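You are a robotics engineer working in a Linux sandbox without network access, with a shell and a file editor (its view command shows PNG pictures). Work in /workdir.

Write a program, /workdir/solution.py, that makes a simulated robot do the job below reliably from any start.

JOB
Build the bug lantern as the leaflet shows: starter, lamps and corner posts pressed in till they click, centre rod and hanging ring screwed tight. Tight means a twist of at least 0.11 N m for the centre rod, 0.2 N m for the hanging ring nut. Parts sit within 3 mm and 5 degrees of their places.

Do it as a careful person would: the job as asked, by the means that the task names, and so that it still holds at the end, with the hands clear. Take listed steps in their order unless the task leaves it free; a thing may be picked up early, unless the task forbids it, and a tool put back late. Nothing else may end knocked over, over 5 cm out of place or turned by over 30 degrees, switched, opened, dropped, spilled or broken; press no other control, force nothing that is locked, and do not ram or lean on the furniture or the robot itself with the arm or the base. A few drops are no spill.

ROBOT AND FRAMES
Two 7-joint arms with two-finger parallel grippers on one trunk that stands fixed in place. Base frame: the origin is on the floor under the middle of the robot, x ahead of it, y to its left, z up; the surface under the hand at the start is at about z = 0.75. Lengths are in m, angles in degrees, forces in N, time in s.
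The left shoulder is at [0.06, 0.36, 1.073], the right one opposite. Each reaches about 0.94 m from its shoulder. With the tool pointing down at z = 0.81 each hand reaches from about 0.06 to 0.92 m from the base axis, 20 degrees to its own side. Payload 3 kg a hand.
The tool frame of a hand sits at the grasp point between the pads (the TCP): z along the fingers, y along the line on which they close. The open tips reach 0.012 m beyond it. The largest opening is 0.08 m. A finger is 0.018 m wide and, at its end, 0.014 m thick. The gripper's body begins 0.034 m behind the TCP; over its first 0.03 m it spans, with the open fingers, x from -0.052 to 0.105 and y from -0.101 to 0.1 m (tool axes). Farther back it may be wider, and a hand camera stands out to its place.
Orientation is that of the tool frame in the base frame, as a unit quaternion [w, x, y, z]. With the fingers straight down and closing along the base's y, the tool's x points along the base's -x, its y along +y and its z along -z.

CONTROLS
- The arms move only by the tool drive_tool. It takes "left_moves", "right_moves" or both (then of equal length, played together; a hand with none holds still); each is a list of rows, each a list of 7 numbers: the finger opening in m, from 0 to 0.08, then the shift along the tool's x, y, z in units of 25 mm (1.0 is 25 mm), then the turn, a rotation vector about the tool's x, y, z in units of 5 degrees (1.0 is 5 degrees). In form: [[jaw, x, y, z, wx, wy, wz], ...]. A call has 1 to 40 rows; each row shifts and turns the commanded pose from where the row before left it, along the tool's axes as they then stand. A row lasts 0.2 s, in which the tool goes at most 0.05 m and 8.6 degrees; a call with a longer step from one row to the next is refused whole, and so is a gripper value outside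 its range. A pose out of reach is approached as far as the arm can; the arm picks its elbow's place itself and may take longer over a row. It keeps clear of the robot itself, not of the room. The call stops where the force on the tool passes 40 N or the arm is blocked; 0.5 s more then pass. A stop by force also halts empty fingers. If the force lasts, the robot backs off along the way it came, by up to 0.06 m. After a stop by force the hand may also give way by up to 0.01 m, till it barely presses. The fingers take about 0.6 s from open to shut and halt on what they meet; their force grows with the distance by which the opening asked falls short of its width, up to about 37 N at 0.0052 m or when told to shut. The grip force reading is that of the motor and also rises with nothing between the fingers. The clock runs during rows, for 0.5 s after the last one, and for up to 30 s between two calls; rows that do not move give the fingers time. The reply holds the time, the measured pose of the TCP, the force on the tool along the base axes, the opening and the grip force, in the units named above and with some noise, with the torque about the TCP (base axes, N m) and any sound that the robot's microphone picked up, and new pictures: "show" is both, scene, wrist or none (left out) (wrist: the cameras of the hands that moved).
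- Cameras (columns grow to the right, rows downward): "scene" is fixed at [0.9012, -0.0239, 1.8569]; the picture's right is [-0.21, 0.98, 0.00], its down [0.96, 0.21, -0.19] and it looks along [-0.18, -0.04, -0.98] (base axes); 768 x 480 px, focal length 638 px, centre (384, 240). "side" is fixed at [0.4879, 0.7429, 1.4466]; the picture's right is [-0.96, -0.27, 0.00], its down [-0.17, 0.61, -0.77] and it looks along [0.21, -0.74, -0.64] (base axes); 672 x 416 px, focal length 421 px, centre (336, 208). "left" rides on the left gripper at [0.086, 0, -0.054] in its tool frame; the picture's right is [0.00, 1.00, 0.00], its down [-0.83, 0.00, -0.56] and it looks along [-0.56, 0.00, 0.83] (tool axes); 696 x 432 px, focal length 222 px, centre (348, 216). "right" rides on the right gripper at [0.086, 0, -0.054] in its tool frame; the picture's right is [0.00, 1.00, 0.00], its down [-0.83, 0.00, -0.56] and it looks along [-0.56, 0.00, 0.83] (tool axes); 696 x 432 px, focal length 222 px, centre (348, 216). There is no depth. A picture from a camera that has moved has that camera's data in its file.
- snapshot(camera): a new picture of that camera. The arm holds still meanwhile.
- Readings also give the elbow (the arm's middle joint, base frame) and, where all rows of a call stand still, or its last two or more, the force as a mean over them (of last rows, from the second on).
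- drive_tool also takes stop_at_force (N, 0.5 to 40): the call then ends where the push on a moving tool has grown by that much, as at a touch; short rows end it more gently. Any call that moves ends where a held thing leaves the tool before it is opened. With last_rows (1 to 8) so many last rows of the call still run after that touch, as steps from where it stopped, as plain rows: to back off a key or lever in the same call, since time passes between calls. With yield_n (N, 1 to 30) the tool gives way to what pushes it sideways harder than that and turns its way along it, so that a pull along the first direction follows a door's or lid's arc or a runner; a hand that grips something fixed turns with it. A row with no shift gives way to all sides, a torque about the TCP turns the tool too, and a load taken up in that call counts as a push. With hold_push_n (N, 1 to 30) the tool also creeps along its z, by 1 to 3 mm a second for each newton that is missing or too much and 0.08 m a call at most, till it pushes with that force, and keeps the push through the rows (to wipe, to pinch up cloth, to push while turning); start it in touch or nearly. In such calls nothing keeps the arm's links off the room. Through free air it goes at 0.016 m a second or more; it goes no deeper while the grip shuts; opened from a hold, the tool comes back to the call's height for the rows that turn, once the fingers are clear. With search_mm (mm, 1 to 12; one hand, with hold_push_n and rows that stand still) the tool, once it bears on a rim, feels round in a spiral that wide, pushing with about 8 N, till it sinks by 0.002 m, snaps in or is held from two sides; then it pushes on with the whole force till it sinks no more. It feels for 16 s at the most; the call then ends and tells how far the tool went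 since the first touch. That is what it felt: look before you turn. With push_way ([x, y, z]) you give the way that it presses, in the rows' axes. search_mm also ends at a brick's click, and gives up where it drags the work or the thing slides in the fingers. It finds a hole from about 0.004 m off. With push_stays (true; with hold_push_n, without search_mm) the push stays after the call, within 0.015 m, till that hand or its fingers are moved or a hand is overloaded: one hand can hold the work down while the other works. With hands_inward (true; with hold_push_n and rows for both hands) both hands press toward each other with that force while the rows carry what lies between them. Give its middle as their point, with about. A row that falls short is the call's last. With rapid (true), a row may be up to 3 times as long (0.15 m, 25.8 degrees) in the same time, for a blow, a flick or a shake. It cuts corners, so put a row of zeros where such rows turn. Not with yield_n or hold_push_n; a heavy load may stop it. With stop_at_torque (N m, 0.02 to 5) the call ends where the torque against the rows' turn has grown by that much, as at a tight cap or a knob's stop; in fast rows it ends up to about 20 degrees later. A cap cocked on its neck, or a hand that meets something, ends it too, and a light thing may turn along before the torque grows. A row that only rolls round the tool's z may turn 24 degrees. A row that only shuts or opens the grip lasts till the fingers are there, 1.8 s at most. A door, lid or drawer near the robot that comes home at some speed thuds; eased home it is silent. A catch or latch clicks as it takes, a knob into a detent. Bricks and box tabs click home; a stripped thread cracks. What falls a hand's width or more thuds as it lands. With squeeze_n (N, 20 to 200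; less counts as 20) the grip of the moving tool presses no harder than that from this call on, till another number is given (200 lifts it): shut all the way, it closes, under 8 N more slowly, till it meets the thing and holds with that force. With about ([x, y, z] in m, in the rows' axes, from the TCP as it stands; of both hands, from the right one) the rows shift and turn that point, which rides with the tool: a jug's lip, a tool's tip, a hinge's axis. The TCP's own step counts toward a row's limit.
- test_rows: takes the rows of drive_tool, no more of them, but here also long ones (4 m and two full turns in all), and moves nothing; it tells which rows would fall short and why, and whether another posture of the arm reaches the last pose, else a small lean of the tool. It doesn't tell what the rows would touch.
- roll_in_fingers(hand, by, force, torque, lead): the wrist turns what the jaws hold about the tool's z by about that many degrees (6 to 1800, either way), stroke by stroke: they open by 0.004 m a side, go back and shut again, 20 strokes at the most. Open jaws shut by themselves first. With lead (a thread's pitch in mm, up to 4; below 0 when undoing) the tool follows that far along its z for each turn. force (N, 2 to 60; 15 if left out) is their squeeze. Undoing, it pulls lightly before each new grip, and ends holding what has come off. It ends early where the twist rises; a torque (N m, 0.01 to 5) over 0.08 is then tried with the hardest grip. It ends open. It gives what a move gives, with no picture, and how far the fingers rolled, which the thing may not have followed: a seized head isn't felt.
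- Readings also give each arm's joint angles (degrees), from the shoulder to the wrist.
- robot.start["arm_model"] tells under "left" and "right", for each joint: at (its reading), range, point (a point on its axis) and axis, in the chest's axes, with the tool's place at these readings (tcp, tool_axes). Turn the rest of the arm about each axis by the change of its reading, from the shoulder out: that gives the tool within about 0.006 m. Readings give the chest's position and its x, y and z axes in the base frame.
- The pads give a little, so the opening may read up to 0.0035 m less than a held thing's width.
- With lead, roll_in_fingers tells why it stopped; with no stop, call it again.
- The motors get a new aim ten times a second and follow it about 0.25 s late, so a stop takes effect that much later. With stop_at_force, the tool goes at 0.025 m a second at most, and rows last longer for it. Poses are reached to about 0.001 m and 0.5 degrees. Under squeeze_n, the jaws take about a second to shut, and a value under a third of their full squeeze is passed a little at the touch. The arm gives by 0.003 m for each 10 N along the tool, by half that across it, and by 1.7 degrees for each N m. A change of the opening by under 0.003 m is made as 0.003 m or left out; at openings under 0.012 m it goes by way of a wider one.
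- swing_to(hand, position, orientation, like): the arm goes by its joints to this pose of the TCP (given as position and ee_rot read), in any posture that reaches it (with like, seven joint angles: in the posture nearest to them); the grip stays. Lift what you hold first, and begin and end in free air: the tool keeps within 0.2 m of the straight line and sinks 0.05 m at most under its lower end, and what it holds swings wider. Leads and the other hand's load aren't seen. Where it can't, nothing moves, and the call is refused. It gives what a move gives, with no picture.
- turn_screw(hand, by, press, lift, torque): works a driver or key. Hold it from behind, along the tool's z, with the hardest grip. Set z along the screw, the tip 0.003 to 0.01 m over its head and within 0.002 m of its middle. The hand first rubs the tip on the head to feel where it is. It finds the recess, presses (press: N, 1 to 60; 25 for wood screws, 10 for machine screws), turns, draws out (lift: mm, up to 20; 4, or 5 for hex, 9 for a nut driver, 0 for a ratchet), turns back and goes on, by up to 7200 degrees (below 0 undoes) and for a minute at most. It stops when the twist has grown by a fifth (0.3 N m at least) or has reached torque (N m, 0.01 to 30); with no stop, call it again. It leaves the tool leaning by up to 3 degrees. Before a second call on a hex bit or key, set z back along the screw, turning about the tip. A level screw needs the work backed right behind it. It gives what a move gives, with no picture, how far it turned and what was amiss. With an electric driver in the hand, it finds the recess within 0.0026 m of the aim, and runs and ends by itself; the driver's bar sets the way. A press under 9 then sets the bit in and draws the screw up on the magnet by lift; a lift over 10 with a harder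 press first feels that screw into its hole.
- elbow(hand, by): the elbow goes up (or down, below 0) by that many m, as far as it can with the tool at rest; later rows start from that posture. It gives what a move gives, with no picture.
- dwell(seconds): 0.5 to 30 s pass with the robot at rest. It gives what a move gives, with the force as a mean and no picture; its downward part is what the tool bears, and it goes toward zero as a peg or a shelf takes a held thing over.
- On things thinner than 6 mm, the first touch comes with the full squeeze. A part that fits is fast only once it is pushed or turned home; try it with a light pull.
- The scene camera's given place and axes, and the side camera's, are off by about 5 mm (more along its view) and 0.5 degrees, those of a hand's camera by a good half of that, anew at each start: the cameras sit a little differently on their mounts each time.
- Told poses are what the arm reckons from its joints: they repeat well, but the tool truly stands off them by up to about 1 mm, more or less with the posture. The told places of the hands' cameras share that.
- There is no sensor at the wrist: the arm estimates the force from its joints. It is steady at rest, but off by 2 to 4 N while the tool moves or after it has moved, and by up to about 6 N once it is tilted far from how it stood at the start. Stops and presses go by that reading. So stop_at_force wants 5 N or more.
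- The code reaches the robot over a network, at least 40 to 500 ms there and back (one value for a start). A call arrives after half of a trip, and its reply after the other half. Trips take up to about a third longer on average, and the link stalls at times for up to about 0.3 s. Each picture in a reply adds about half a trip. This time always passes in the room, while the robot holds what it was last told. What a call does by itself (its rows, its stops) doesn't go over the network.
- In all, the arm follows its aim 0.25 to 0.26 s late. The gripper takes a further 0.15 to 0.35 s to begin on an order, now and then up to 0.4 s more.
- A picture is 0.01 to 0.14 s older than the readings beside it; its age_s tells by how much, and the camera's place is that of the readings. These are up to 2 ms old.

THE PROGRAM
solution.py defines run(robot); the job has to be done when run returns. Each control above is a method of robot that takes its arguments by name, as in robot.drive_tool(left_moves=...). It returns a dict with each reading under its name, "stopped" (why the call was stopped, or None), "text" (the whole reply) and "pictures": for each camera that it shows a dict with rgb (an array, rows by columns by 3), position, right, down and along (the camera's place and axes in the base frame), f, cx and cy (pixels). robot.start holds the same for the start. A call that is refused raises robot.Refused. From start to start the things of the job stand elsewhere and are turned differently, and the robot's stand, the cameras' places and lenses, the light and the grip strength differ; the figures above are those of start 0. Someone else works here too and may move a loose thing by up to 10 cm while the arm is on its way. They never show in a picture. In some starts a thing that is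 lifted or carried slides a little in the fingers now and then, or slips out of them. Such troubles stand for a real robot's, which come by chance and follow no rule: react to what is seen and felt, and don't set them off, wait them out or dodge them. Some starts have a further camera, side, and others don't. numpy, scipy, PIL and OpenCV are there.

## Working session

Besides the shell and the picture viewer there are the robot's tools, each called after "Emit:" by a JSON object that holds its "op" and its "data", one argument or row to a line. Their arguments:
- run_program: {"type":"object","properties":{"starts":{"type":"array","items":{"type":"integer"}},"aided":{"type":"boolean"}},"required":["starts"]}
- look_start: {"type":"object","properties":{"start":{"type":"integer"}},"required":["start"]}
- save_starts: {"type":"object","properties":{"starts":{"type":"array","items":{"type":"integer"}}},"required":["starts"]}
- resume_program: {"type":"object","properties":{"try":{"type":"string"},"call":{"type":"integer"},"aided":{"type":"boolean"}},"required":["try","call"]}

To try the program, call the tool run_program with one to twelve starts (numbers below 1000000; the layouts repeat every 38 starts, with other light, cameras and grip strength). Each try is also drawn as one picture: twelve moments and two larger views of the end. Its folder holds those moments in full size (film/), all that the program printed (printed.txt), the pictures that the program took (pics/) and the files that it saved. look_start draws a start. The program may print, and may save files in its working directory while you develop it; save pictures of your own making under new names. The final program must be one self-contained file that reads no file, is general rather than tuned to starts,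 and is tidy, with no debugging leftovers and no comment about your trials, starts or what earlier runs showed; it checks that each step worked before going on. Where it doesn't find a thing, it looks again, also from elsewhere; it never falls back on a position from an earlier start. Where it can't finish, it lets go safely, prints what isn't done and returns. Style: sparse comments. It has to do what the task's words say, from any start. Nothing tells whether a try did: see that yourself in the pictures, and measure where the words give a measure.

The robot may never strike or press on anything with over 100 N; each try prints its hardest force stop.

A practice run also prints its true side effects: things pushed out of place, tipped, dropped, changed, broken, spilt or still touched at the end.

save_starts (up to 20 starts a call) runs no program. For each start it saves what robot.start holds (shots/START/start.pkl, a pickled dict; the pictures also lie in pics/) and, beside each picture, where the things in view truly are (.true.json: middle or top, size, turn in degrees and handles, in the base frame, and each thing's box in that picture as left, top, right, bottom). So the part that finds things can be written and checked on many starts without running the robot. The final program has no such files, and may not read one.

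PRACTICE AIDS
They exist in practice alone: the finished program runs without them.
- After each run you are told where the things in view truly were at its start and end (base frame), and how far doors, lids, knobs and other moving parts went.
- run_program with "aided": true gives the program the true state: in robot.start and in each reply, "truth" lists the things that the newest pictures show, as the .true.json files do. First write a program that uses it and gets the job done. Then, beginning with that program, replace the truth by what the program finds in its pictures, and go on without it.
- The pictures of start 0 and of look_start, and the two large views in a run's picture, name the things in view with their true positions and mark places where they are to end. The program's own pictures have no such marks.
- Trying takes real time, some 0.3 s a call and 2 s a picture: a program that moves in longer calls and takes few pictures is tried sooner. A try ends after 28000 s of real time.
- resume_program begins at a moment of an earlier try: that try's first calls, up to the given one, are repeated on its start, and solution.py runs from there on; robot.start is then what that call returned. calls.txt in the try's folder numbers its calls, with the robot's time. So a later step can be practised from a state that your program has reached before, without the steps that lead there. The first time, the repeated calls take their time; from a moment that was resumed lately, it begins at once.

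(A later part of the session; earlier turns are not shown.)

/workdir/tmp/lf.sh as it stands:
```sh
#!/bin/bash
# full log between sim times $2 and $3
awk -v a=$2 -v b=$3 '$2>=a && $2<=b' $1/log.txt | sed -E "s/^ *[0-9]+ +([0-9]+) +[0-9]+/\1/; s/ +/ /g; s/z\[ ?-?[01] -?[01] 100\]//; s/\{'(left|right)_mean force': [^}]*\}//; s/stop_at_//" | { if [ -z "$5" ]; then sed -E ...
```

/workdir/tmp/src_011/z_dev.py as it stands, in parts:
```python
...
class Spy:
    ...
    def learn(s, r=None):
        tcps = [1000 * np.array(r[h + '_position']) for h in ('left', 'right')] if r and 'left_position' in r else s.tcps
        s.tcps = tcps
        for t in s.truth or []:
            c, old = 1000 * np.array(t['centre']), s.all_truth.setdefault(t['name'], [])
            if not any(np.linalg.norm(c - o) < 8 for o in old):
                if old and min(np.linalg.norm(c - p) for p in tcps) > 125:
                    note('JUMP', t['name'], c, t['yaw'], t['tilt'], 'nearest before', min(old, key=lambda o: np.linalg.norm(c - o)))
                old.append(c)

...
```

```bash
cd /workdir; sed -i 's/^if old and min/XX/' src/z_dev.py; tmp/lf.sh runs/011_start77 1170 1320 200 | grep -v ' view ' | cut -c1-215
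```

```text
1170 #550 l drive 3 [700.3 160.8 939.7] F [-0.9, -1.6, 1.2] T [0.19, -0.11, -0.09] gap 9.6/0 
1170 showing guard panel 1.39 ERR [0.7 0.1 0.3] tilt 0.0/0 yaw -8.2/-9.0
1170 DONE guard panel
1170 PICK guard panel left spot(37,100,w3) at [ 37. -0. 100.] along [ 0. 0. -100.] x [-100. 0. 0.] skew 0 drag None cost 6.8 lean 0 [ -4. 33. -0. 105. -0. 42. -4.]
1174 #553 l drive 13 [703.6 408.2 909.3] F [-0.4, -0.9, 0.8] T [0.02, -0.12, -0.01] gap 79.6/0 
1174 refit rack 0.93 [710.7 379.7 749.8]  yaw 0.4 
1174 showing guard panel 0.49 ERR [ 1.5 -0.6 -0.2] tilt 0.0/0 yaw 0.4/0.0
1174 seek rack 0.92 [710.3 380. 749.1]  yaw 0.1 
1174 #555 test every row is in reach
1178 #556 l drive 1 [703.6 408.2 909.5] F [-0.5, -0.9, 0.8] T [0.02, -0.14, -0.01] gap 14.8/0 
1179 #557 l drive 1 [705.4 407.7 897.7] F [-1.2, -0.4, 2.5] T [0.13, -0.2, 0.1] gap 14.8/0 
1182 #558 l drive 1 {'force': 8} [705.3 408.2 854.5] F [0.2, 0.0, 0.9] T [0.12, -0.01, 0.1] gap 14.8/0 
1182 #559 l drive 1 [705.4 408.3 854.6] F [0.2, 0.1, 1.1] T [0.13, 0.0, 0.08] gap 2.8/42 
1182 PLACE guard panel left [66. -0. 44.] early 0 cost 4.6 lean 0 room 3.8 [28. 38. -0. 89. -0. 52. 20.]
1188 #560 l drive 22 [ 685.7 30.3 1020.3] F [-1.2, -2.0, 1.8] T [0.25, -0.05, -0.02] gap 2.8/42 
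1190 #561 r drive 6 [ 630.2 -185.7 951.3] F [0.7, -2.6, 0.7] T [0.17, -0.01, 0.34] gap 79.6/0 
1190 refit base 0.89 [655.2 101.4 750.3]  yaw -98.0 ERR [-0.8 0.4 -0.7] tilt 0.0/0 yaw -98.0/-98.0
1190 watcher [ 0.5 -0. -0.7 0. 0. -0.1] 0.99
1190 sight0 0.85 [ 1.1 -0. 0.2 0.2 -0.2 -0. ] ERR [-0.5 -0.7 -0.3] tilt 0.3/0 yaw -7.7/-8.0
1190 sight1 0.85 [ 1.1 -0. 0.1 0.2 -0.2 -0. ] ERR [-0.5 -0.7 -0.2] tilt 0.2/0 yaw -7.7/-8.0
1190 line up [ -1.6 0.5 -125.2] 0.4
1192 #564 l drive 3 [ 683.6 31.2 1009.1] F [-0.6, 0.0, 3.1] T [-0.05, -0.12, -0.12] gap 2.8/42 
1192 OFFSET [-2.3 -1.9]
1194 #565 l drive 3 [ 681.2 28.2 1009.1] F [-0.4, -0.3, 1.7] T [0.06, -0.13, -0.06] gap 2.8/42 
1197 #566 l drive 3 {'force': 6} [682.5 29.5 956.2] F [-0.3, -1.1, 1.7] T [0.08, -0.21, -0.1] gap 2.8/42 stopped in row 2 (left hand): the force on the tool changed by as much as was asked; the comman
1199 #567 l drive 2 {'force': 6} [682.3 29.5 938.7] F [4.8, -1.1, 0.7] T [-0.03, 0.05, -0.15] gap 2.8/42 stopped in row 1 (left hand): the force on the tool changed by as much as was asked; the comman
1200 #568 l drive 2 {'force': 6} [682.4 29.2 926.6] F [2.4, 0.2, 0.5] T [0.02, -0.17, -0.33] gap 2.8/42 stopped in row 1 (left hand): the force on the tool changed by as much as was asked; the command
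1202 #569 l drive 1 {'force': 6} [682.4 29.8 911.1] F [4.1, 0.0, 1.5] T [0.0, -0.12, -0.09] gap 2.8/42 stopped in row 1 (left hand): the force on the tool changed by as much as was asked; the commande
1202 lowered 15.8
1213 #570 l drive 6 {'hold_push_n': 9, 'search_mm': 5, 'push_way': [0.005562871032907661, -0.006402097266320453, 0.9999640331614253]} [684.9 27.8 894.5] F [-1.2, 1.6, 0.8] T [0.03, -0.4, -0.04] gap 2.
1213 #571 l drive 1 {'force': 6} [684.9 27.7 894.5] F [-2.9, 3.2, 4.5] T [0.07, -0.32, -0.07] gap 2.8/42 
1213 felt -0.8 [ 3.6 -1.3]
1215 #572 l drive 1 [684.8 27.8 894.4] F [-1.7, -0.3, -0.1] T [0.06, -0.37, 0.11] gap 9.6/0 
1217 #573 l drive 4 [684.6 26.7 937.4] F [0.4, -0.9, 3.2] T [0.09, 0.04, -0.12] gap 9.6/0 
1217 showing guard panel 1.09 ERR [-1. 2.1 0.4] tilt 0.0/0 yaw -8.0/-9.0
1217 DONE guard panel
1217 PICK roof right spot(0,36,w27.6) at [ 0. -0. 36.] along [ -0. -0. -100.] x [100. -0. 0.] skew 0 drag None cost 5.1 lean 0 [ 22. 40. 0. 105. 0. 35. -69.]
1223 #576 l drive 21 [ 501.4 550.2 1040.8] F [-0.9, -0.2, 2.1] T [0.03, -0.25, 0.05] gap 9.6/0 
1226 #577 r drive 11 [ 657. -123.1 845. ] F [1.0, -2.0, 0.8] T [0.23, 0.02, 0.32] gap 79.6/0 
1226 refit roof 1.11 [ 657.3 -124.8 754.3]  yaw -89.8 ERR [ 0.3 -0.8 0.3] tilt 0.1/0 yaw -89.8/90.0
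1226 #579 test every row is in reach
1227 #580 r drive 1 [ 657. -123.1 845.2] F [0.9, -2.0, 0.7] T [0.22, 0.01, 0.31] gap 39.6/0 
1228 #581 r drive 1 [ 658.2 -125. 836.2] F [0.3, -1.2, 0.5] T [-0.08, -0.1, 0.29] gap 39.6/0 
1230 #582 r drive 2 {'force': 8} [ 657.3 -124.4 789.6] F [1.2, -1.0, 0.8] T [-0.07, 0.0, 0.41] gap 39.6/0 
1232 #583 r drive 1 [ 657.2 -124.4 789.5] F [1.1, -0.5, 1.5] T [-0.11, -0.1, 0.4] gap 27.6/42 
1232 PLACE roof right [ 0. 0. 144.] early 0 cost 3.6 lean 0 room 12.0 [ 38. 46. -0. 70. -0. 64. -44.]
1236 #584 r drive 16 [653.9 102.4 995.1] F [1.6, -2.8, -0.8] T [0.15, 0.05, 0.11] gap 27.6/42 
1240 #585 l drive 16 [465.8 233. 950.5] F [-0.9, -2.4, 1.1] T [0.02, -0.12, 0.2] gap 79.6/0 
1240 sight0 0.63 [-1.6 0. -0.6 -0.3 0.1 -0.4] ERR [ 0.3 -0.9 -0.2] tilt 0.5/0 yaw -97.5/82.0
1240 sight1 0.63 [-1.7 0. -0.6 -0.3 0.1 -0.4] ERR [ 0.3 -0.8 -0.2] tilt 0.5/0 yaw -97.5/82.0
1240 watcher [-1.2 -1. 0.9 0.1 0. -0.2] 0.95
1240 refit base 0.85 [656.5 99.4 749.7]  yaw -98.5 ERR [ 0.5 -0.6 -1.3] tilt 0.0/0 yaw -98.5/-99.0
1240 line up [ 2.2 -2.8 -66.1] 1.0
1244 #588 r drive 3 [655.8 99.7 982.4] F [0.4, -2.2, -0.5] T [0.22, -0.16, 0.25] gap 27.6/42 
1244 sight0 0.64 [-1.6 -0.3 -0.6 -0.4 0.1 -0.4] ERR [ 0.3 -1.5 -0.6] tilt 0.4/0 yaw -98.3/82.0
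1244 sight1 0.64 [-1.6 -0.4 -0.6 -0.5 0.1 -0.4] ERR [ 0.4 -1.5 -0.6] tilt 0.5/0 yaw -98.3/82.0
1244 watcher [-4.2 -0.2 1.1 0. -0.1 -0.6] 1.1
1244 refit base 0.90 [656. 96.4 749.3]  yaw -97.9 ERR [-0. -3.6 -1.7] tilt 0.0/0 yaw -97.9/-99.0
1244 line up [ -0.5 -3.1 -54.1] 0.6
1246 #591 r drive 3 [656. 96.5 982.2] F [-1.5, -1.9, -0.8] T [0.1, -0.34, 0.25] gap 27.6/42 
1246 sight0 0.61 [-1.6 -0.3 -0.6 -0.4 0.1 -0.5] ERR [-0.3 -0.6 0.1] tilt 0.2/0 yaw -97.8/82.0
1246 sight1 0.61 [-1.6 -0.3 -0.6 -0.5 0.1 -0.5] ERR [-0.3 -0.6 0.1] tilt 0.2/0 yaw -97.8/82.0
1246 watcher [-3.5 -0.2 1.1 0.1 -0. -0.2] 1.06
1246 refit base 0.91 [656.2 96.6 749.1]  yaw -98.1 ERR [ 0.2 -3.4 -1.9] tilt 0.1/0 yaw -98.1/-99.0
1246 line up [ -0.4 -0. -54. ] 0.4
1249 #594 r drive 3 [655.4 96.1 982.8] F [0.3, -2.7, -0.4] T [0.16, 0.1, 0.24] gap 27.6/42 
1249 OFFSET [0.5 3.1]
1250 #595 r drive 3 [656.2 98.4 982.3] F [0.3, -3.0, 0.2] T [0.2, 0.12, 0.22] gap 27.6/42 
1254 #596 r drive 2 {'force': 6} [656.5 98.7 929.1] F [1.1, -2.8, 1.2] T [0.06, -0.01, 0.26] gap 27.6/42 stopped in row 2 (right hand): the force on the tool changed by as much as was asked; the comma
1254 lowered 1.4
1254 #597 r drive 1 [656.4 98.7 929.1] F [1.1, -2.6, 1.1] T [0.18, 0.07, 0.22] gap 33.6/0 
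1256 #598 r drive 3 [656.2 98.9 974.3] F [0.2, -3.2, 0.2] T [0.18, -0.06, 0.17] gap 33.6/0 
1256 showing roof 1.04 ERR [-0.8 -2.5 -0.9] tilt 0.1/0 yaw -98.1/82.0
1256 DONE roof
1256 PICK hanging ring right spot(0,11,w24) at [-8.1 0. 11. ] along [ 87. -0. -50.] x [50. -0. 87.] skew 0 drag None cost 35.9 lean 30 [ 7. 78. 12. 38. 19. 70. -106.]
1261 #601 r drive 15 [ 808.2 -117.7 829.4] F [0.8, -3.2, 0.1] T [0.36, -0.17, 0.2] gap 80.0/0 
1261 refit hanging ring 0.89 [ 803.2 -110.4 765.6] z[ 29 -96 0] yaw -13.7 
1261 SETBACK: the hanging ring lies otherwise than it seemed to
1262 #603 l drive 2 [465.8 233.1 950.6] F [-1.4, -0.4, 2.1] T [0.11, -0.08, -0.02] gap 79.6/0 
1263 #604 r drive 2 [ 808.3 -117.8 829.7] F [0.8, -3.0, 0.1] T [0.36, -0.18, 0.21] gap 80.0/0 
1263 PICK hanging ring right spot(0,23.4,w46.8) at [-7. 0. 23.4] along [97. 26. 0.] x [-26. 97. 0.] skew 0 drag None cost 61.5 lean 15 [ 17. 60. -0. 75. -0. 30. -180.]
1268 #605 r drive 20 [ 810.4 -133. 827.7] F [1.1, -1.6, 0.4] T [0.18, -0.18, 0.37] gap 80.0/0 
1268 refit hanging ring 0.98 [ 803.2 -110. 765.6] z[ 30 -95 0] yaw -11.2 
1268 #607 test every row is in reach
1270 #608 r drive 1 [ 810.4 -133. 827.8] F [1.3, -1.7, 0.2] T [0.2, -0.17, 0.37] gap 59.2/0 
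1271 #609 r drive 1 [ 809.7 -132. 816.9] F [1.2, -1.9, 1.3] T [0.07, -0.1, 0.24] gap 59.2/0 
1273 #610 r drive 1 {'force': 8} [ 810.6 -133. 773.4] F [0.5, -1.8, 0.9] T [0.12, -0.13, 0.35] gap 59.2/0 
1275 #611 r drive 1 [ 810.6 -132.6 773.4] F [0.4, -1.9, 0.5] T [0.16, -0.11, 0.34] gap 46.4/42 
1276 #612 r drive 3 [ 810.3 -132.6 803. ] F [0.7, -1.3, -0.7] T [0.04, 0.0, 0.35] gap 46.4/42 
1276 sight0 0.53 [-0.2 0. -0.7 -0.6 2.6 0.4] 
1276 sight1 0.75 [-0.9 0.1 -0.5 1.6 10.5 -0.2] 
1276 LAY hanging ring [ 664. -269.3 766.1] z[-61 79 0] yaw -171.2
1296 #614 r drive 32 [ 649. -250.5 799.4] F [0.3, -1.8, 0.9] T [0.25, -0.21, 0.23] gap 46.4/42 
1296 sight0 0.69 [-0.3 0. 0.3 0.2 0.3 -0.1] 
1296 sight1 0.69 [-0.3 0. 0.3 0.2 0.4 -0.1] 
1297 #616 r drive 1 [ 648.4 -250.5 787. ] F [0.5, -2.7, 0.6] T [0.32, -0.03, 0.23] gap 46.4/42 
1298 #617 r drive 1 {'force': 6} [ 648.7 -251.9 773.5] F [1.2, -1.6, 0.3] T [0.09, 0.03, 0.28] gap 46.4/42 
1300 #618 r drive 1 [ 648.6 -251.9 773.3] F [1.2, -1.6, 0.8] T [0.09, 0.02, 0.29] gap 52.8/0 
1301 #619 r drive 1 [ 648.6 -251.9 773.3] F [1.2, -1.9, 0.8] T [0.11, 0.02, 0.28] gap 58.4/0 
1302 #620 r drive 4 [ 648.3 -252.1 833.5] F [1.4, -1.7, 0.3] T [0.21, 0.06, 0.27] gap 58.4/0 
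1302 PICK hanging ring right spot(0,11,w24) at [-4.2 0. 11. ] along [ 71. -0. -71.] x [-71. 0. -71.] skew 0 drag None cost 28.3 lean 45 [ 47. 45. -33. 116. -60. 25. -48.]
1308 #621 r drive 20 [ 657.4 -260.6 824.5] F [1.9, -0.1, 1.6] T [-0.11, 0.25, 0.04] gap 79.6/0 
1308 refit hanging ring 0.70 [ 664.6 -269.1 766. ] z[-62 78 0] yaw -29.3 
1308 seek hanging ring 1.00 [ 658.6 -259.4 754.6] z[ -5 -8 100] yaw 80.1 
1308 refit hanging ring 0.75 [ 657.3 -260.4 754. ]  yaw 82.1 
1308 SETBACK: the hanging ring had moved
1312 #623 l drive 2 [465.8 233.1 950.6] F [-0.7, -1.9, 2.6] T [0.1, -0.04, 0.03] gap 79.6/0 
1313 #624 r drive 2 [ 657.5 -260.5 824.6] F [2.0, -0.4, 1.7] T [-0.08, 0.26, 0.06] gap 79.6/0 
1313 PICK hanging ring right spot(0,45,w4.4) at [ 0. 0. 45.] along [ 0. 0. -100.] x [ 0. 100. -0.] skew 0 drag None cost 4.7 lean 0 [ 9. 34. 0. 114. -0. 32. 17.]
```

View /workdir/runs/011_start77/film.png

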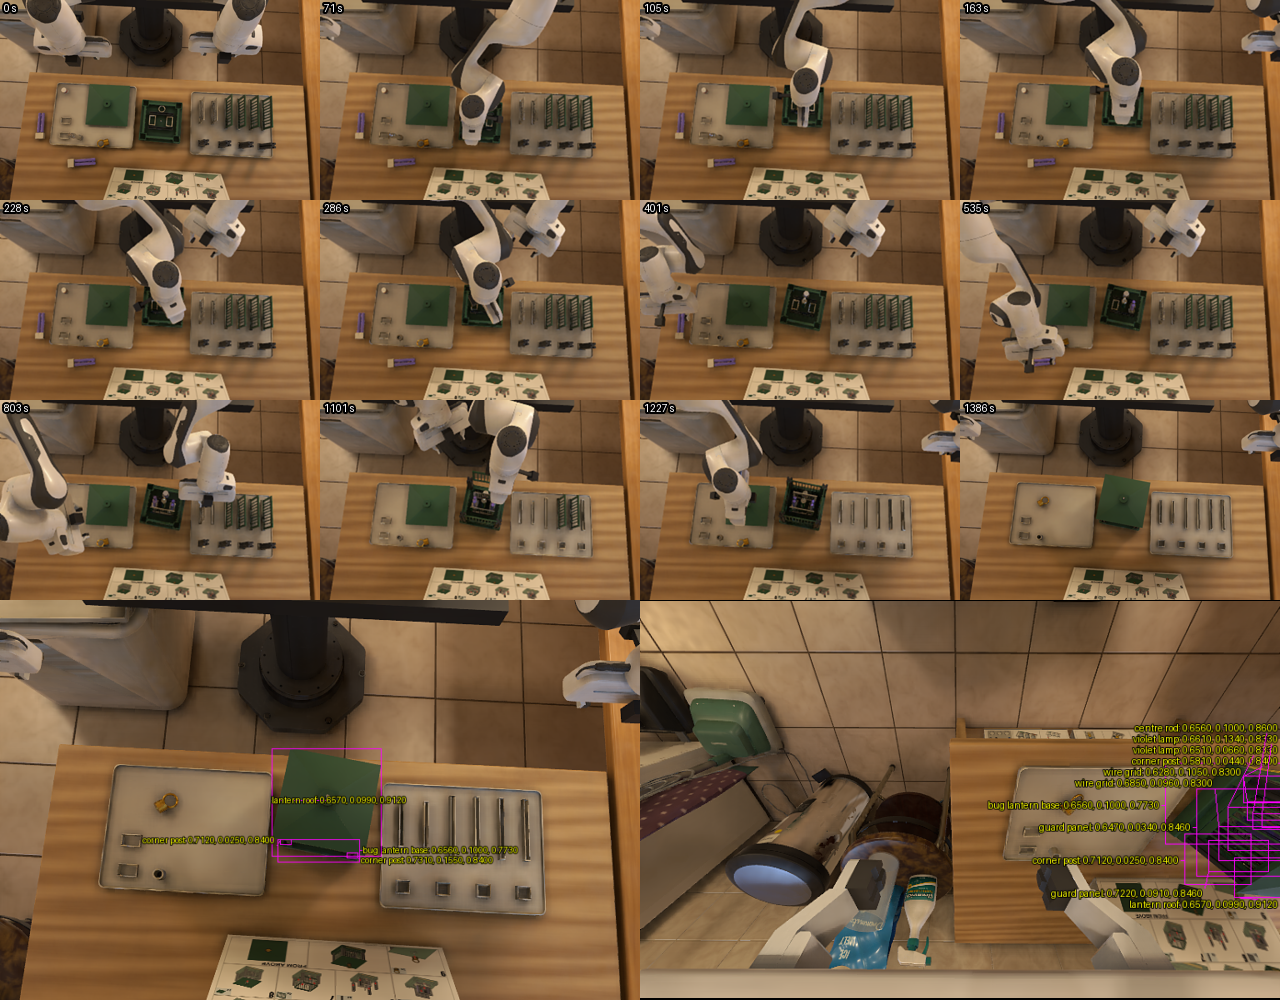

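```bash
cd /workdir; sed -i 's/^XX/if old and min/' src/z_dev.py; for n in 77 59 68 71 51; do d=runs/011_start$n; t=$(grep 'DONE roof' $d/log.txt | awk '{print $2}'); echo "== $n"; grep 'hanging ring' $d/log.txt | head -2 | cut -c18-150;  awk -v a=$t '$2>=a' $d/log.txt | grep -v '    #' | grep -v 'watcher\|sight0\|TWIST\|refit base' | sed -E 's/^ *[0-9]+ +([0-9]+) +[0-9]+/\1/; s/ +/ /g; s/skew 0 drag None //' | awk '/ view /{printf "(v%s%s) ",$3,substr($4,1,1); next} {print}' | cut -c1-150; done
```

```text
== 77
  seek hanging ring 1.01 [ 806.1 -108.6  764.8] z[ 31 -95   4] yaw -16.0 
  refit hanging ring 1.01 [ 805.4 -108.3  766.1] z[ 31 -95   0] yaw -49.4 
(v141r) (v142l) 1256 showing roof 1.04 ERR [-0.8 -2.5 -0.9] tilt 0.1/0 yaw -98.1/82.0
1256 DONE roof
1256 PICK hanging ring right spot(0,11,w24) at [-8.1 0. 11. ] along [ 87. -0. -50.] x [50. -0. 87.] cost 35.9 lean 30 [ 7. 78. 12. 38. 19. 70. -106.]
(v143r) 1261 refit hanging ring 0.89 [ 803.2 -110.4 765.6] z[ 29 -96 0] yaw -13.7 
1261 SETBACK: the hanging ring lies otherwise than it seemed to
1263 PICK hanging ring right spot(0,23.4,w46.8) at [-7. 0. 23.4] along [97. 26. 0.] x [-26. 97. 0.] cost 61.5 lean 15 [ 17. 60. -0. 75. -0. 30. -180.]
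(v144r) 1268 refit hanging ring 0.98 [ 803.2 -110. 765.6] z[ 30 -95 0] yaw -11.2 
(v145r) 1276 sight1 0.75 [-0.9 0.1 -0.5 1.6 10.5 -0.2] 
1276 LAY hanging ring [ 664. -269.3 766.1] z[-61 79 0] yaw -171.2
(v146r) 1296 sight1 0.69 [-0.3 0. 0.3 0.2 0.4 -0.1] 
1302 PICK hanging ring right spot(0,11,w24) at [-4.2 0. 11. ] along [ 71. -0. -71.] x [-71. 0. -71.] cost 28.3 lean 45 [ 47. 45. -33. 116. -60. 25. -4
(v147r) 1308 refit hanging ring 0.70 [ 664.6 -269.1 766. ] z[-62 78 0] yaw -29.3 
1308 seek hanging ring 1.00 [ 658.6 -259.4 754.6] z[ -5 -8 100] yaw 80.1 
1308 refit hanging ring 0.75 [ 657.3 -260.4 754. ] z[ 0 0 100] yaw 82.1 
1308 SETBACK: the hanging ring had moved
1313 PICK hanging ring right spot(0,45,w4.4) at [ 0. 0. 45.] along [ 0. 0. -100.] x [ 0. 100. -0.] cost 4.7 lean 0 [ 9. 34. 0. 114. -0. 32. 17.]
(v148r) 1321 refit hanging ring 0.44 [ 656.9 -259.9 754.1] z[ 0 0 100] yaw 81.4 
1321 seek hanging ring 1.06 [ 665.1 -267.1 763.8] z[-65 75 -13] yaw -58.7 
1321 refit hanging ring 0.90 [ 663.7 -266.2 765.7] z[-69 72 0] yaw -135.0 
1321 SETBACK: the hanging ring had moved
1325 PICK hanging ring right spot(0,11,w24) at [-4.2 0. 11. ] along [ 71. -0. -71.] x [-71. 0. -71.] cost 28.2 lean 45 [ 51. 46. -39. 117. -64. 17. -4
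(v149r) 1332 refit hanging ring 0.72 [ 664.7 -268.7 765.6] z[-62 78 0] yaw -84.5 
1332 seek hanging ring 1.23 [ 663.1 -267. 767.2] z[-61 75 -25] yaw -75.9 
1332 refit hanging ring 1.20 [ 663.7 -267.1 769.5] z[-62 74 -26] yaw -75.1 
1332 SETBACK: the hanging ring had moved
1335 PICK hanging ring right spot(0,11,w24) at [-0.2 0. 10.9] along [ 96. -12. 26.] x [ 26. -3. -97.] cost 51.7 lean 0 [ 9. 38. 0. 113. 0. 29. -121.]
(v150r) 1339 refit hanging ring 1.13 [ 663.3 -267. 769. ] z[-62 74 -26] yaw -75.5 
(v151r) 1347 sight1 0.78 [ 0.1 0. -1.1 0.3 3.7 -0.4] 
1347 LAY hanging ring [ 664.3 -244.1 771.1] z[-62 74 -26] yaw -75.5
(v152r) 1362 sight1 0.80 [ 0.6 0.1 -1.4 -0.6 4.5 -0.6] 
1368 PICK hanging ring right spot(0,11,w24) at [-4.2 0. 11. ] along [ 71. -0. -71.] x [-71. 0. -71.] cost 28.3 lean 45 [ 48. 45. -32. 115. -58. 25. -4
(v153r) 1371 refit hanging ring 0.75 [ 663.8 -245.2 766. ] z[-64 77 0] yaw -48.1 
1371 seek hanging ring 0.94 [ 662.3 -243.8 770.9] z[-60 77 -22] yaw -116.3 
1371 refit hanging ring 0.94 [ 662.2 -243.6 769.6] z[-60 77 -22] yaw -116.3 
1371 SETBACK: the hanging ring had moved
1371 GAVE UP the hanging ring had moved
1386 FINISHED ['hanging ring']
== 59
  seek hanging ring 0.93 [ 850.1 -332.1  763. ] z[  5 100  -6] yaw -62.4 
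  refit hanging ring 0.92 [ 850.8 -331.6  761.9] z[  1 100   0] yaw -60.9 
(v143r) (v144l) 1674 showing roof 1.07 ERR [ 2. -0.5 0.7] tilt 0.1/0 yaw 88.7/-1.0
1674 DONE roof
1674 PICK hanging ring right spot(0,11,w24) at [-5.1 -0. 11. ] along [100. 0. -0.] x [ -0. 0. -100.] cost 55.1 lean 0 [ 3. 74. -0. 45. -0. 62. -86.]
(v145r) 1682 refit hanging ring 0.97 [ 851.1 -331.6 761.6] z[19 98 0] yaw -78.6 
1682 SETBACK: the hanging ring lies otherwise than it seemed to
1686 PICK hanging ring right spot(0,23.4,w46.8) at [-3.1 -0. 23.4] along [ 97. -26. -0.] x [-26. -97. 0.] cost 60.3 lean 15 [ 6. 64. -3. 68. -3. 34. -
(v146r) 1691 refit hanging ring 0.98 [ 851.3 -331.7 761.5] z[19 98 0] yaw -96.2 
(v147r) 1703 sight1 0.70 [-0.6 -0.2 -1.8 -1.1 -0.6 -0. ] 
1703 LAY hanging ring [ 667.2 -301.5 767.9] z[19 98 0] yaw -96.2
(v148r) 1721 sight1 0.76 [-0.6 -0.2 -1.8 -0.9 -0.5 -0.2] 
1730 PICK hanging ring right spot(0,11,w24) at [-4.2 0. 11. ] along [ 71. -0. -71.] x [-71. 0. -71.] cost 28.9 lean 45 [ 28. 51. -14. 92. -31. 66. -42
(v149r) 1736 refit hanging ring 0.70 [ 663.6 -300.5 765.9] z[26 97 0] yaw -108.4 
1736 seek hanging ring 1.24 [ 663.9 -297.9 766.5] z[ 25 94 -23] yaw -71.2 
1736 refit hanging ring 1.19 [ 664. -298.4 769. ] z[ 25 94 -23] yaw -71.1 
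1736 SETBACK: the hanging ring had moved
1741 PICK hanging ring right spot(0,11,w24) at [-0.5 -0.1 10.9] along [96. 14. 26.] x [ 26. 4. -97.] cost 52.4 lean 2 [ 5. 39. 1. 112. 2. 28. -71.]
(v150r) 1745 refit hanging ring 1.04 [ 664.4 -298.1 768.5] z[ 24 94 -23] yaw -70.8 
(v151r) 1756 sight1 0.78 [-1.5 -0. -1.5 1.8 2.8 -0.2] 
1756 LAY hanging ring [ 724.1 -246.4 771.5] z[-70 68 -23] yaw -10.8
(v152r) 1777 sight1 0.81 [-1.4 -0. -1.7 2. 2.9 -0.4] 
1786 PICK hanging ring right spot(0,11,w24) at [-4.2 -0. 11. ] along [ 71. 0. -71.] x [-71. -0. -71.] cost 28.6 lean 45 [ 48. 53. -37. 106. -52. 17. -
(v153r) 1790 refit hanging ring 0.73 [ 722.3 -247.6 765.9] z[-69 72 0] yaw -53.5 
1790 seek hanging ring 1.11 [ 720.9 -246.1 763.7] z[-67 72 -16] yaw -3.0 
1790 refit hanging ring 0.94 [ 721.3 -246.4 768.3] z[-69 71 -16] yaw -1.8 
1790 SETBACK: the hanging ring lies otherwise than it seemed to
1796 PICK hanging ring right spot(0,11,w24) at [-7.1 -1.1 9.8] along [ 70. 11. -71.] x [-70. -11. -71.] cost 31.9 lean 54 [ 51. 54. -38. 105. -62. 25.
(v154r) 1798 refit hanging ring 1.01 [ 722.2 -246.4 767.9] z[-70 70 -16] yaw -0.9 
(v155r) 1809 sight1 0.79 [-0.9 0. -3.6 0.6 7.1 1.5] 
1809 LAY hanging ring [ 655.4 -142. 768.5] z[ 70 -70 -16] yaw 179.1
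(v156r) 1827 sight1 0.79 [-0. 0.1 0. 0.3 0.1 0.2] 
1836 PICK hanging ring right spot(0,11,w24) at [-4.2 -0. 11. ] along [ 71. 0. -71.] x [-71. -0. -71.] cost 28.0 lean 45 [ 1. 58. 12. 78. 26. 76. 41.]
(v157r) 1839 refit hanging ring 0.77 [ 655.7 -140.9 766.1] z[ 70 -71 0] yaw 125.3 
1839 seek hanging ring 0.87 [ 665.9 -147. 752.7] z[ 5 5 100] yaw 72.2 
1839 refit hanging ring 0.83 [ 666.3 -146.2 753.9] z[ 0 0 100] yaw 77.2 
1839 SETBACK: the hanging ring had moved
1845 PICK hanging ring right spot(0,45,w4.4) at [ 0. 0. 45.] along [ 0. 0. -100.] x [ 0. 100. -0.] cost 5.1 lean 0 [ 19. 39. -0. 105. -0. 36. 32.]
(v158r) 1852 refit hanging ring 0.56 [ 665.9 -149.1 754. ] z[ 0 0 100] yaw 78.4 
1852 seek hanging ring 1.34 [ 658.8 -143.4 766.6] z[ 67 -70 -24] yaw 168.9 
1852 refit hanging ring 1.29 [ 657.2 -142.7 769.2] z[ 68 -70 -24] yaw 169.0 
1852 SETBACK: the hanging ring had moved
1852 GAVE UP the hanging ring had moved
1866 FINISHED ['hanging ring']
== 68
  seek hanging ring 1.20 [ 699.4 -212.1  766.7] z[-56 -83  -3] yaw 37.9 
  refit hanging ring 1.16 [ 699.6 -212.1  766. ] z[-57 -82   0] yaw 62.9 
(v131r) (v132l) 1264 showing roof 1.07 ERR [ 0.3 0.3 -0. ] tilt 0.1/0 yaw -94.1/-4.0
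1264 DONE roof
1264 PICK hanging ring right spot(0,11,w24) at [-4.2 -0. 11. ] along [ 71. 0. -71.] x [-71. -0. -71.] cost 28.8 lean 45 [-30. 54. 45. 110. 69. 4. 49.]
(v133r) 1272 refit hanging ring 0.92 [ 697. -210.4 765.8] z[-53 -85 0] yaw 81.1 
(v134r) 1282 sight1 0.56 [-1. -0.1 -1.3 -1.9 0.3 -2.2] 
1282 LAY hanging ring [ 700.5 -172.5 766.1] z[ 74 -67 0] yaw -18.9
(v135r) 1294 sight1 0.56 [-0.7 -0.1 -1.4 -1.9 -0. -2.2] 
1302 PICK hanging ring right spot(0,11,w24) at [-4.2 -0. 11. ] along [ 71. 0. -71.] x [-71. -0. -71.] cost 28.2 lean 45 [ 0. 69. 11. 57. 22. 87. 42.]
(v136r) 1305 refit hanging ring 0.94 [ 701.7 -170.2 766. ] z[ 74 -67 0] yaw -2.0 
(v137r) 1314 sight1 0.56 [-0.4 -0. -0.4 -2.2 0.2 -2.1] 
1314 LAY hanging ring [ 642.7 -165.1 766.6] z[ 14 -99 0] yaw 138.0
(v138r) 1329 sight1 0.56 [-0.6 -0.1 -0.2 -2.1 0.3 -2.1] 
1336 PICK hanging ring right spot(0,11,w24) at [-4.2 0. 11. ] along [ 71. -0. -71.] x [-71. 0. -71.] cost 28.0 lean 45 [-12. 45. 23. 107. 46. 42. 49.]
(v139r) 1339 refit hanging ring 0.77 [ 642. -165.9 765.9] z[ 14 -99 0] yaw 88.0 
1339 seek hanging ring 1.01 [ 642. -167.8 763.3] z[ 14 -98 -14] yaw 81.7 
1339 refit hanging ring 0.97 [ 642.3 -167.2 767.9] z[ 12 -98 -14] yaw 80.5 
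1339 SETBACK: the hanging ring lies otherwise than it seemed to
1344 PICK hanging ring right spot(0,11,w24) at [-7.2 0.3 10. ] along [ 71. -3. -71.] x [-71. 3. -71.] cost 30.6 lean 53 [-16. 47. 24. 106. 51. 48. 43.
(v140r) 1346 refit hanging ring 0.90 [ 642.1 -166.9 767.8] z[ 14 -98 -14] yaw 81.7 
(v141r) 1355 sight1 0.72 [-1.8 -0.3 -2.7 -2.9 7.8 -2.6] 
1355 LAY hanging ring [ 674.6 -153.6 768.3] z[-20 -97 -14] yaw 61.7
(v142r) 1372 sight1 0.77 [ 0.2 -0.3 -0.1 -1.8 0.1 -1.3] 
1380 PICK hanging ring right spot(0,11,w24) at [-4.2 0. 11. ] along [ 71. -0. -71.] x [-71. 0. -71.] cost 28.5 lean 45 [-18. 49. 33. 109. 54. 24. 55.]
(v143r) 1382 refit hanging ring 0.74 [ 673.3 -151.2 765.8] z[-18 -98 0] yaw 138.0 
1382 seek hanging ring 0.90 [ 670.2 -162.7 754.7] z[ 6 0 100] yaw 29.9 
1382 refit hanging ring 0.77 [ 671.2 -162.9 754. ] z[ 0 0 100] yaw 33.6 
1382 SETBACK: the hanging ring had moved
1388 PICK hanging ring right spot(0,45,w4.4) at [ 0. 0. 45.] along [ 0. -0. -100.] x [ 0. 100. 0.] cost 4.6 lean 0 [ 18. 39. 0. 105. 0. 36. 74.]
(v144r) 1393 refit hanging ring 0.43 [ 673.6 -163.7 754.2] z[ 0 0 100] yaw 34.7 
1393 seek hanging ring 1.11 [ 673.9 -155.7 766.3] z[-21 -94 -26] yaw 60.0 
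1393 refit hanging ring 1.05 [ 672.7 -154.2 769.6] z[-20 -95 -26] yaw 60.3 
1393 SETBACK: the hanging ring had moved
1397 PICK hanging ring right spot(0,11,w24) at [-0.1 0. 11. ] along [96. -8. 26.] x [-26. 2. 97.] cost 52.0 lean 0 [ 18. 42. -0. 104. -0. 33. -60.]
(v145r) 1404 refit hanging ring 1.08 [ 672.6 -155.1 769.3] z[-18 -95 -26] yaw 61.6 
(v146r) 1413 sight1 0.68 [ 0.8 0. -0.3 3.5 -1.4 0.2] 
1413 LAY hanging ring [ 662.2 -166. 772.1] z[-18 -95 -26] yaw 61.6
(v147r) 1433 sight1 0.73 [ 0.2 0. -0.1 1.8 0.5 0.4] 
1440 PICK hanging ring right spot(0,11,w24) at [-4.2 0. 11. ] along [ 71. -0. -71.] x [-71. 0. -71.] cost 28.6 lean 45 [-19. 47. 33. 112. 56. 24. 52.]
(v148r) 1449 refit hanging ring 0.74 [ 665.7 -163.5 765.9] z[-17 -98 0] yaw 67.3 
1449 seek hanging ring 1.12 [ 665.1 -165.9 767.8] z[-16 -96 -22] yaw 66.5 
1449 refit hanging ring 1.08 [ 665.2 -165.6 769.2] z[-16 -96 -22] yaw 66.3 
1449 SETBACK: the hanging ring lies otherwise than it seemed to
1454 PICK hanging ring right spot(0,11,w24) at [-0.5 0. 10.9] along [96. -5. 26.] x [-26. 1. 97.] cost 52.5 lean 2 [ 18. 41. -1. 106. -2. 33. -61.]
(v149r) 1462 refit hanging ring 1.07 [ 664.7 -166.7 769. ] z[-14 -96 -22] yaw 67.6 
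(v150r) 1470 sight1 0.65 [ 0.8 -0.1 -0.1 3.4 -3.6 -0.3] 
1470 LAY hanging ring [ 665.2 -153.9 771.5] z[ 20 -95 -22] yaw 87.6
(v151r) 1487 sight1 0.65 [ 0.1 -0. -0.1 1.6 0.5 0.7] 
1494 PICK hanging ring right spot(0,11,w24) at [-4.2 0. 11. ] along [ 71. -0. -71.] x [-71. 0. -71.] cost 28.2 lean 45 [-10. 49. 21. 100. 42. 47. 51.]
(v152r) 1502 refit hanging ring 0.72 [ 664.4 -151.9 766. ] z[ 19 -98 0] yaw 49.3 
1502 seek hanging ring 1.01 [ 664.3 -153.9 763.6] z[ 21 -96 -16] yaw 78.6 
1502 refit hanging ring 0.88 [ 664.5 -153.3 768.3] z[ 20 -97 -16] yaw 77.7 
1502 SETBACK: the hanging ring lies otherwise than it seemed to
1502 GAVE UP the hanging ring lies otherwise than it seemed to
1517 FINISHED ['hanging ring']
== 71
  seek hanging ring 0.87 [ 871.7 -289.6  762.4] z[-98 -21   1] yaw 112.1 
  refit hanging ring 0.83 [ 872.2 -289.7  762.2] z[-97 -22   0] yaw 127.5 
(v146r) (v147l) 1385 showing roof 1.00 ERR [ 2.7 0.3 -0.1] tilt 0.0/0 yaw -94.0/-4.0
1385 DONE roof
1385 PICK hanging ring right spot(0,11,w24) at [-8.2 -0. 11. ] along [ 71. 0. -71.] x [-71. -0. -71.] cost 34.2 lean 45 [ -6. 65. 14. 83. 2. -11. -200
(v148r) 1393 refit hanging ring 0.85 [ 871.1 -291. 762.3] z[-99 -17 0] yaw 137.5 
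1393 SETBACK: the hanging ring lies otherwise than it seemed to
1396 PICK hanging ring right spot(0,11,w24) at [-3. -0. 11.] along [ 97. 0. -26.] x [-26. -0. -97.] cost 54.8 lean 15 [ 4. 65. 1. 66. 1. 34. -186.]
(v149r) 1399 refit hanging ring 0.98 [ 872.4 -290.3 762.3] z[-99 -17 0] yaw -9.6 
(v150r) 1407 sight1 0.67 [ 0.8 0. -0.3 0.5 -2.9 0.5] 
1407 LAY hanging ring [ 685. -197.1 767.4] z[ 0 -100 0] yaw -109.6
(v151r) 1434 sight1 0.67 [ 0.5 0.1 -0.1 0.8 -2.8 1.2] 
1441 PICK hanging ring right spot(0,11,w24) at [-4.2 0. 11. ] along [ 71. -0. -71.] x [-71. 0. -71.] cost 28.1 lean 45 [-16. 49. 24. 103. 45. 40. 53.]
(v152r) 1444 refit hanging ring 0.63 [ 679.9 -197.2 766.1] z[ 7 -100 0] yaw -53.0 
1444 seek hanging ring 0.96 [ 681.7 -210. 754.2] z[ -7 3 100] yaw 139.9 
1444 refit hanging ring 0.84 [ 680.6 -210.1 754. ] z[ 0 0 100] yaw 134.0 
1444 SETBACK: the hanging ring had moved
1449 PICK hanging ring right spot(0,45,w4.4) at [-0. 0. 45.] along [ 0. -0. -100.] x [ 0. 100. 0.] cost 4.7 lean 0 [ 14. 38. 0. 106. 0. 35. -30.]
(v153r) 1456 refit hanging ring 0.45 [ 680.6 -211.1 753.9] z[ 0 0 100] yaw 142.5 
1456 seek hanging ring 1.15 [ 682.5 -201.4 765.4] z[ -8 -99 -13] yaw 6.8 
1456 refit hanging ring 1.03 [ 682.1 -202. 765.8] z[-12 -99 0] yaw -6.8 
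1456 SETBACK: the hanging ring had moved
1461 PICK hanging ring right spot(0,11,w24) at [-3.6 2.5 11. ] along [ 58. -41. -71.] x [-58. 41. -71.] cost 28.4 lean 45 [-19. 48. 27. 107. 50. 34. 5
(v154r) 1467 refit hanging ring 0.67 [ 680.9 -199. 765.7] z[ -4 -100 0] yaw -2.6 
1467 seek hanging ring 0.93 [ 681.7 -209.7 755. ] z[ -8 1 100] yaw 139.4 
1467 refit hanging ring 0.78 [ 680.4 -208.8 754. ] z[ 0 0 100] yaw 137.2 
1467 SETBACK: the hanging ring had moved
1473 PICK hanging ring right spot(0,45,w4.4) at [ 0. 0. 45.] along [ 0. 0. -100.] x [ 0. 100. -0.] cost 4.7 lean 0 [ 14. 38. -0. 106. -0. 36. -33.]
(v155r) 1481 refit hanging ring 0.44 [ 680.5 -211.1 753.9] z[ 0 0 100] yaw 137.3 
1481 seek hanging ring 1.17 [ 681.8 -201.7 766.5] z[ -5 -99 -12] yaw 39.6 
1481 refit hanging ring 1.13 [ 681.3 -202.1 767.6] z[ -5 -99 -12] yaw 39.7 
1481 SETBACK: the hanging ring had moved
1481 GAVE UP the hanging ring had moved
1494 FINISHED ['hanging ring']
== 51
  seek hanging ring 1.03 [ 652.1 -373.4  765.9] z[-22  97  -2] yaw -127.6 
  refit hanging ring 1.07 [ 652.  -372.9  766.1] z[-22  97   0] yaw -106.3 
(v130r) (v131l) 1261 showing roof 0.96 ERR [ 1.3 -2.8 -0.4] tilt 0.2/0 yaw -95.2/-5.0
1261 DONE roof
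1261 PICK hanging ring right spot(0,11,w24) at [-4.2 0. 11. ] along [ 71. -0. -71.] x [-71. 0. -71.] cost 29.1 lean 45 [ 32. 43. -24. 114. -51. 38. -4
(v132r) 1268 refit hanging ring 0.97 [ 653.5 -373.8 765.9] z[-19 98 0] yaw -115.5 
1275 bad grip 36.0 35.5
(v133r) (v134r) 1286 seek hanging ring 1.09 [ 654.2 -373.1 762.5] z[-21 98 5] yaw 157.3 
1286 refit hanging ring 1.03 [ 653.5 -373.3 766. ] z[-21 98 0] yaw 159.5 
1286 SETBACK: the jaws missed the hanging ring
1291 PICK hanging ring right spot(0,11,w24) at [-7. 0. 11.] along [ 97. -0. -26.] x [-26. 0. -97.] cost 57.7 lean 15 [ 12. 36. -11. 118. -20. 26. -81.
(v135r) 1297 refit hanging ring 1.04 [ 653. -374.1 766. ] z[-21 98 0] yaw 162.3 
(v136r) 1306 sight1 0.66 [-0.7 -0.3 0.2 -3.4 -0.8 -2.7] 
1306 LAY hanging ring [ 749.7 -310.2 766.1] z[-79 62 0] yaw -157.7
(v137r) 1323 sight1 0.70 [ 0.1 -0.5 -0. -2.3 -0. -0.1] 
1330 PICK hanging ring right spot(0,11,w24) at [-4.2 -0. 11. ] along [ 71. 0. -71.] x [-71. -0. -71.] cost 28.4 lean 45 [ 47. 59. -46. 106. -47. 3. -6
(v138r) 1334 refit hanging ring 1.09 [ 751.4 -309.8 766. ] z[-78 63 0] yaw -100.4 
(v139r) 1343 sight1 0.56 [-0.6 0.2 -0.8 -1.5 0.5 -2.1] 
1343 LAY hanging ring [ 725.6 -286.4 766.5] z[-78 63 0] yaw 79.7
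(v140r) 1358 sight1 0.54 [-0.7 0.2 -0.7 -1.5 0.3 -2.3] 
1365 PICK hanging ring right spot(0,11,w24) at [-4.2 0. 11. ] along [ 71. -0. -71.] x [-71. 0. -71.] cost 28.2 lean 45 [ 50. 56. -46. 110. -53. 5. -61
(v141r) 1367 refit hanging ring 1.07 [ 727.5 -286.9 766. ] z[-80 60 0] yaw -171.4 
(v142r) 1375 sight1 0.58 [-1.3 0. -0.9 -1.9 -0.2 -1.9] 
1375 LAY hanging ring [ 722.1 -236.3 766.3] z[-12 -99 0] yaw -51.5
(v143r) 1399 sight1 0.57 [-1.3 0. -0.9 -1.7 -0.3 -1.6] 
1406 PICK hanging ring right spot(0,11,w24) at [-4.2 -0. 11. ] along [ 71. 0. -71.] x [-71. -0. -71.] cost 28.0 lean 45 [-19. 52. 25. 98. 44. 39. 57.]
(v144r) 1408 refit hanging ring 1.05 [ 723.2 -236.4 766. ] z[-12 -99 0] yaw -90.7 
(v145r) 1417 sight1 0.56 [-0.7 0.1 0.3 -2. -0.4 -1. ] 
1417 LAY hanging ring [ 724.1 -277.4 758.7] z[30 25 92] yaw 40.1
(v146r) 1454 sight1 0.57 [-0.4 0.2 0.2 -2.1 -0.2 -1.3] 
1461 PICK hanging ring right spot(0,45,w4.4) at [ 0. -0. 45.] along [ -0. 0. -100.] x [ -0. -100. 0.] cost 4.7 lean 0 [ 8. 44. 0. 96. -0. 40. -122.]
(v147r) 1467 refit hanging ring 1.30 [ 722.2 -281.4 753.7] z[ 0 0 100] yaw 57.2 
1467 SETBACK: the hanging ring had moved
1470 PICK hanging ring right spot(0,45,w4.4) at [-0. 0. 45.] along [ -0. 0. -100.] x [ -0. -100. 0.] cost 4.6 lean 0 [ 7. 42. -0. 99. -0. 39. -140.]
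(v148r) 1476 refit hanging ring 1.25 [ 722.3 -281.2 753.5] z[ 0 0 100] yaw 59.5 
1483 PLACE hanging ring right [ 0. 0. 186.] early 0 cost 3.6 lean 0 room 12.0 [ 28. 40. 0. 74. 0. 67. -177.]
(v149r) (v150l) 1490 sight1 0.68 [-0.3 -0.7 -0.9 -1.7 0.3 0. ] 
1490 line up [ -1.3 4. -24.6] 0.4
(v151r) (v152l) 1494 sight1 0.65 [-0.1 0.3 -0.9 0.3 -0.3 -0.4] 
1494 line up [ -0.3 0.3 -12.1] 0.6
1496 OFFSET [3.3 0.2]
1500 lowered 4.0
1515 felt -0.7 [-5.1 -1.7]
1520 tug 0.0
(v153r) (v154l) 1525 showing hanging ring 1.15 
1525 DONE hanging ring
1525 PICK hanging ring right spot(0,45,w4.4) at [ 0. 0. 45.] along [ -0. 0. -100.] x [ -0. -100. 0.] cost 1.0 lean 0 [ 29. 40. -0. 73. -0. 67. -117.]
(v155r) 1528 showing hanging ring 1.06 
(v156r) 1531 showing hanging ring 1.21 
1534 two sides [-0.2 -0.4 0.3]
1643 STROKES 12 stopped in row 8 (right hand): the torqu
(v157l) (v158l) (v159l) (v160l) (v161l) (v162l) (v163l) (v164l) (v165l) (v166l) (v167l) (v168r) 1673 HEIGHT [-1.6 -1.1 -0.3] 1.23 
1673 HEIGHT [-1.5 1.8 -0.7] 1.12 
1673 HEIGHT [-2. 1. -0.4] 1.10 
1682 FINISHED []
```

```bash
cd /workdir; cat tmp/rv.py
```

```text
exec(open('/workdir/tmp/dev.py').read())
import os
TRUE_NAMES = {'base': 'bug lantern base', 'roof': 'lantern roof', 'starter': 'lamp starter', 'lamp': 'violet lamp'}
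class Run:
    def __init__(s, name):
        s.f = open(f'/workdir/runs/{name}/views.pkl', 'rb'); s.rec = []; s.name = name
        while True:
            try: s.rec.append(pickle.load(s.f))
            except Exception: break
        s.cams = {h: Camera() for h in ('left', 'right')}
        for r in s.rec: s.cams[r['hand']].mount, s.cams[r['hand']].wood = r['mount'], r['wood']
    def __len__(s): return len(s.rec)
    def view(s, i):
        r = s.rec[i]; p = dict(r['pic']); p['rgb'] = cv2.imdecode(np.frombuffer(p['rgb'], np.uint8), 1)
        v = View(p, s.cams[r['hand']], r['gap']); v.rgb = p['rgb']; v.rec = r; v.i = i
        v.blockers += [(BODY, r['other'][0])] + finger_bodies(*r['other'])
        return v
    def state(s, i): return s.rec[i]['state']
    def bodies(s, i, skip=()): return [(KINDS[n].shape, T) for k, (n, T, h) in enumerate(s.state(i)) if T is not None and k not in skip]
    def held(s, i):
        return next(((k, n, T) for k, (n, T, h) in enumerate(s.state(i)) if h in ('left', 'right')), None)
    def truth(s, i, name, near=None):
        ts = [t for t in s.rec[i]['truth'] or [] if t['name'] == TRUE_NAMES.get(name, name)]
        if not ts: return None
        return ts[0] if near is None else min(ts, key=lambda t: np.linalg.norm(1000*np.array(t['centre']) - near))
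def raw(v, size=(696, 432)): return (255*(v.rgb[:, :, ::-1]/255.)**0.75).astype(np.uint8)
```

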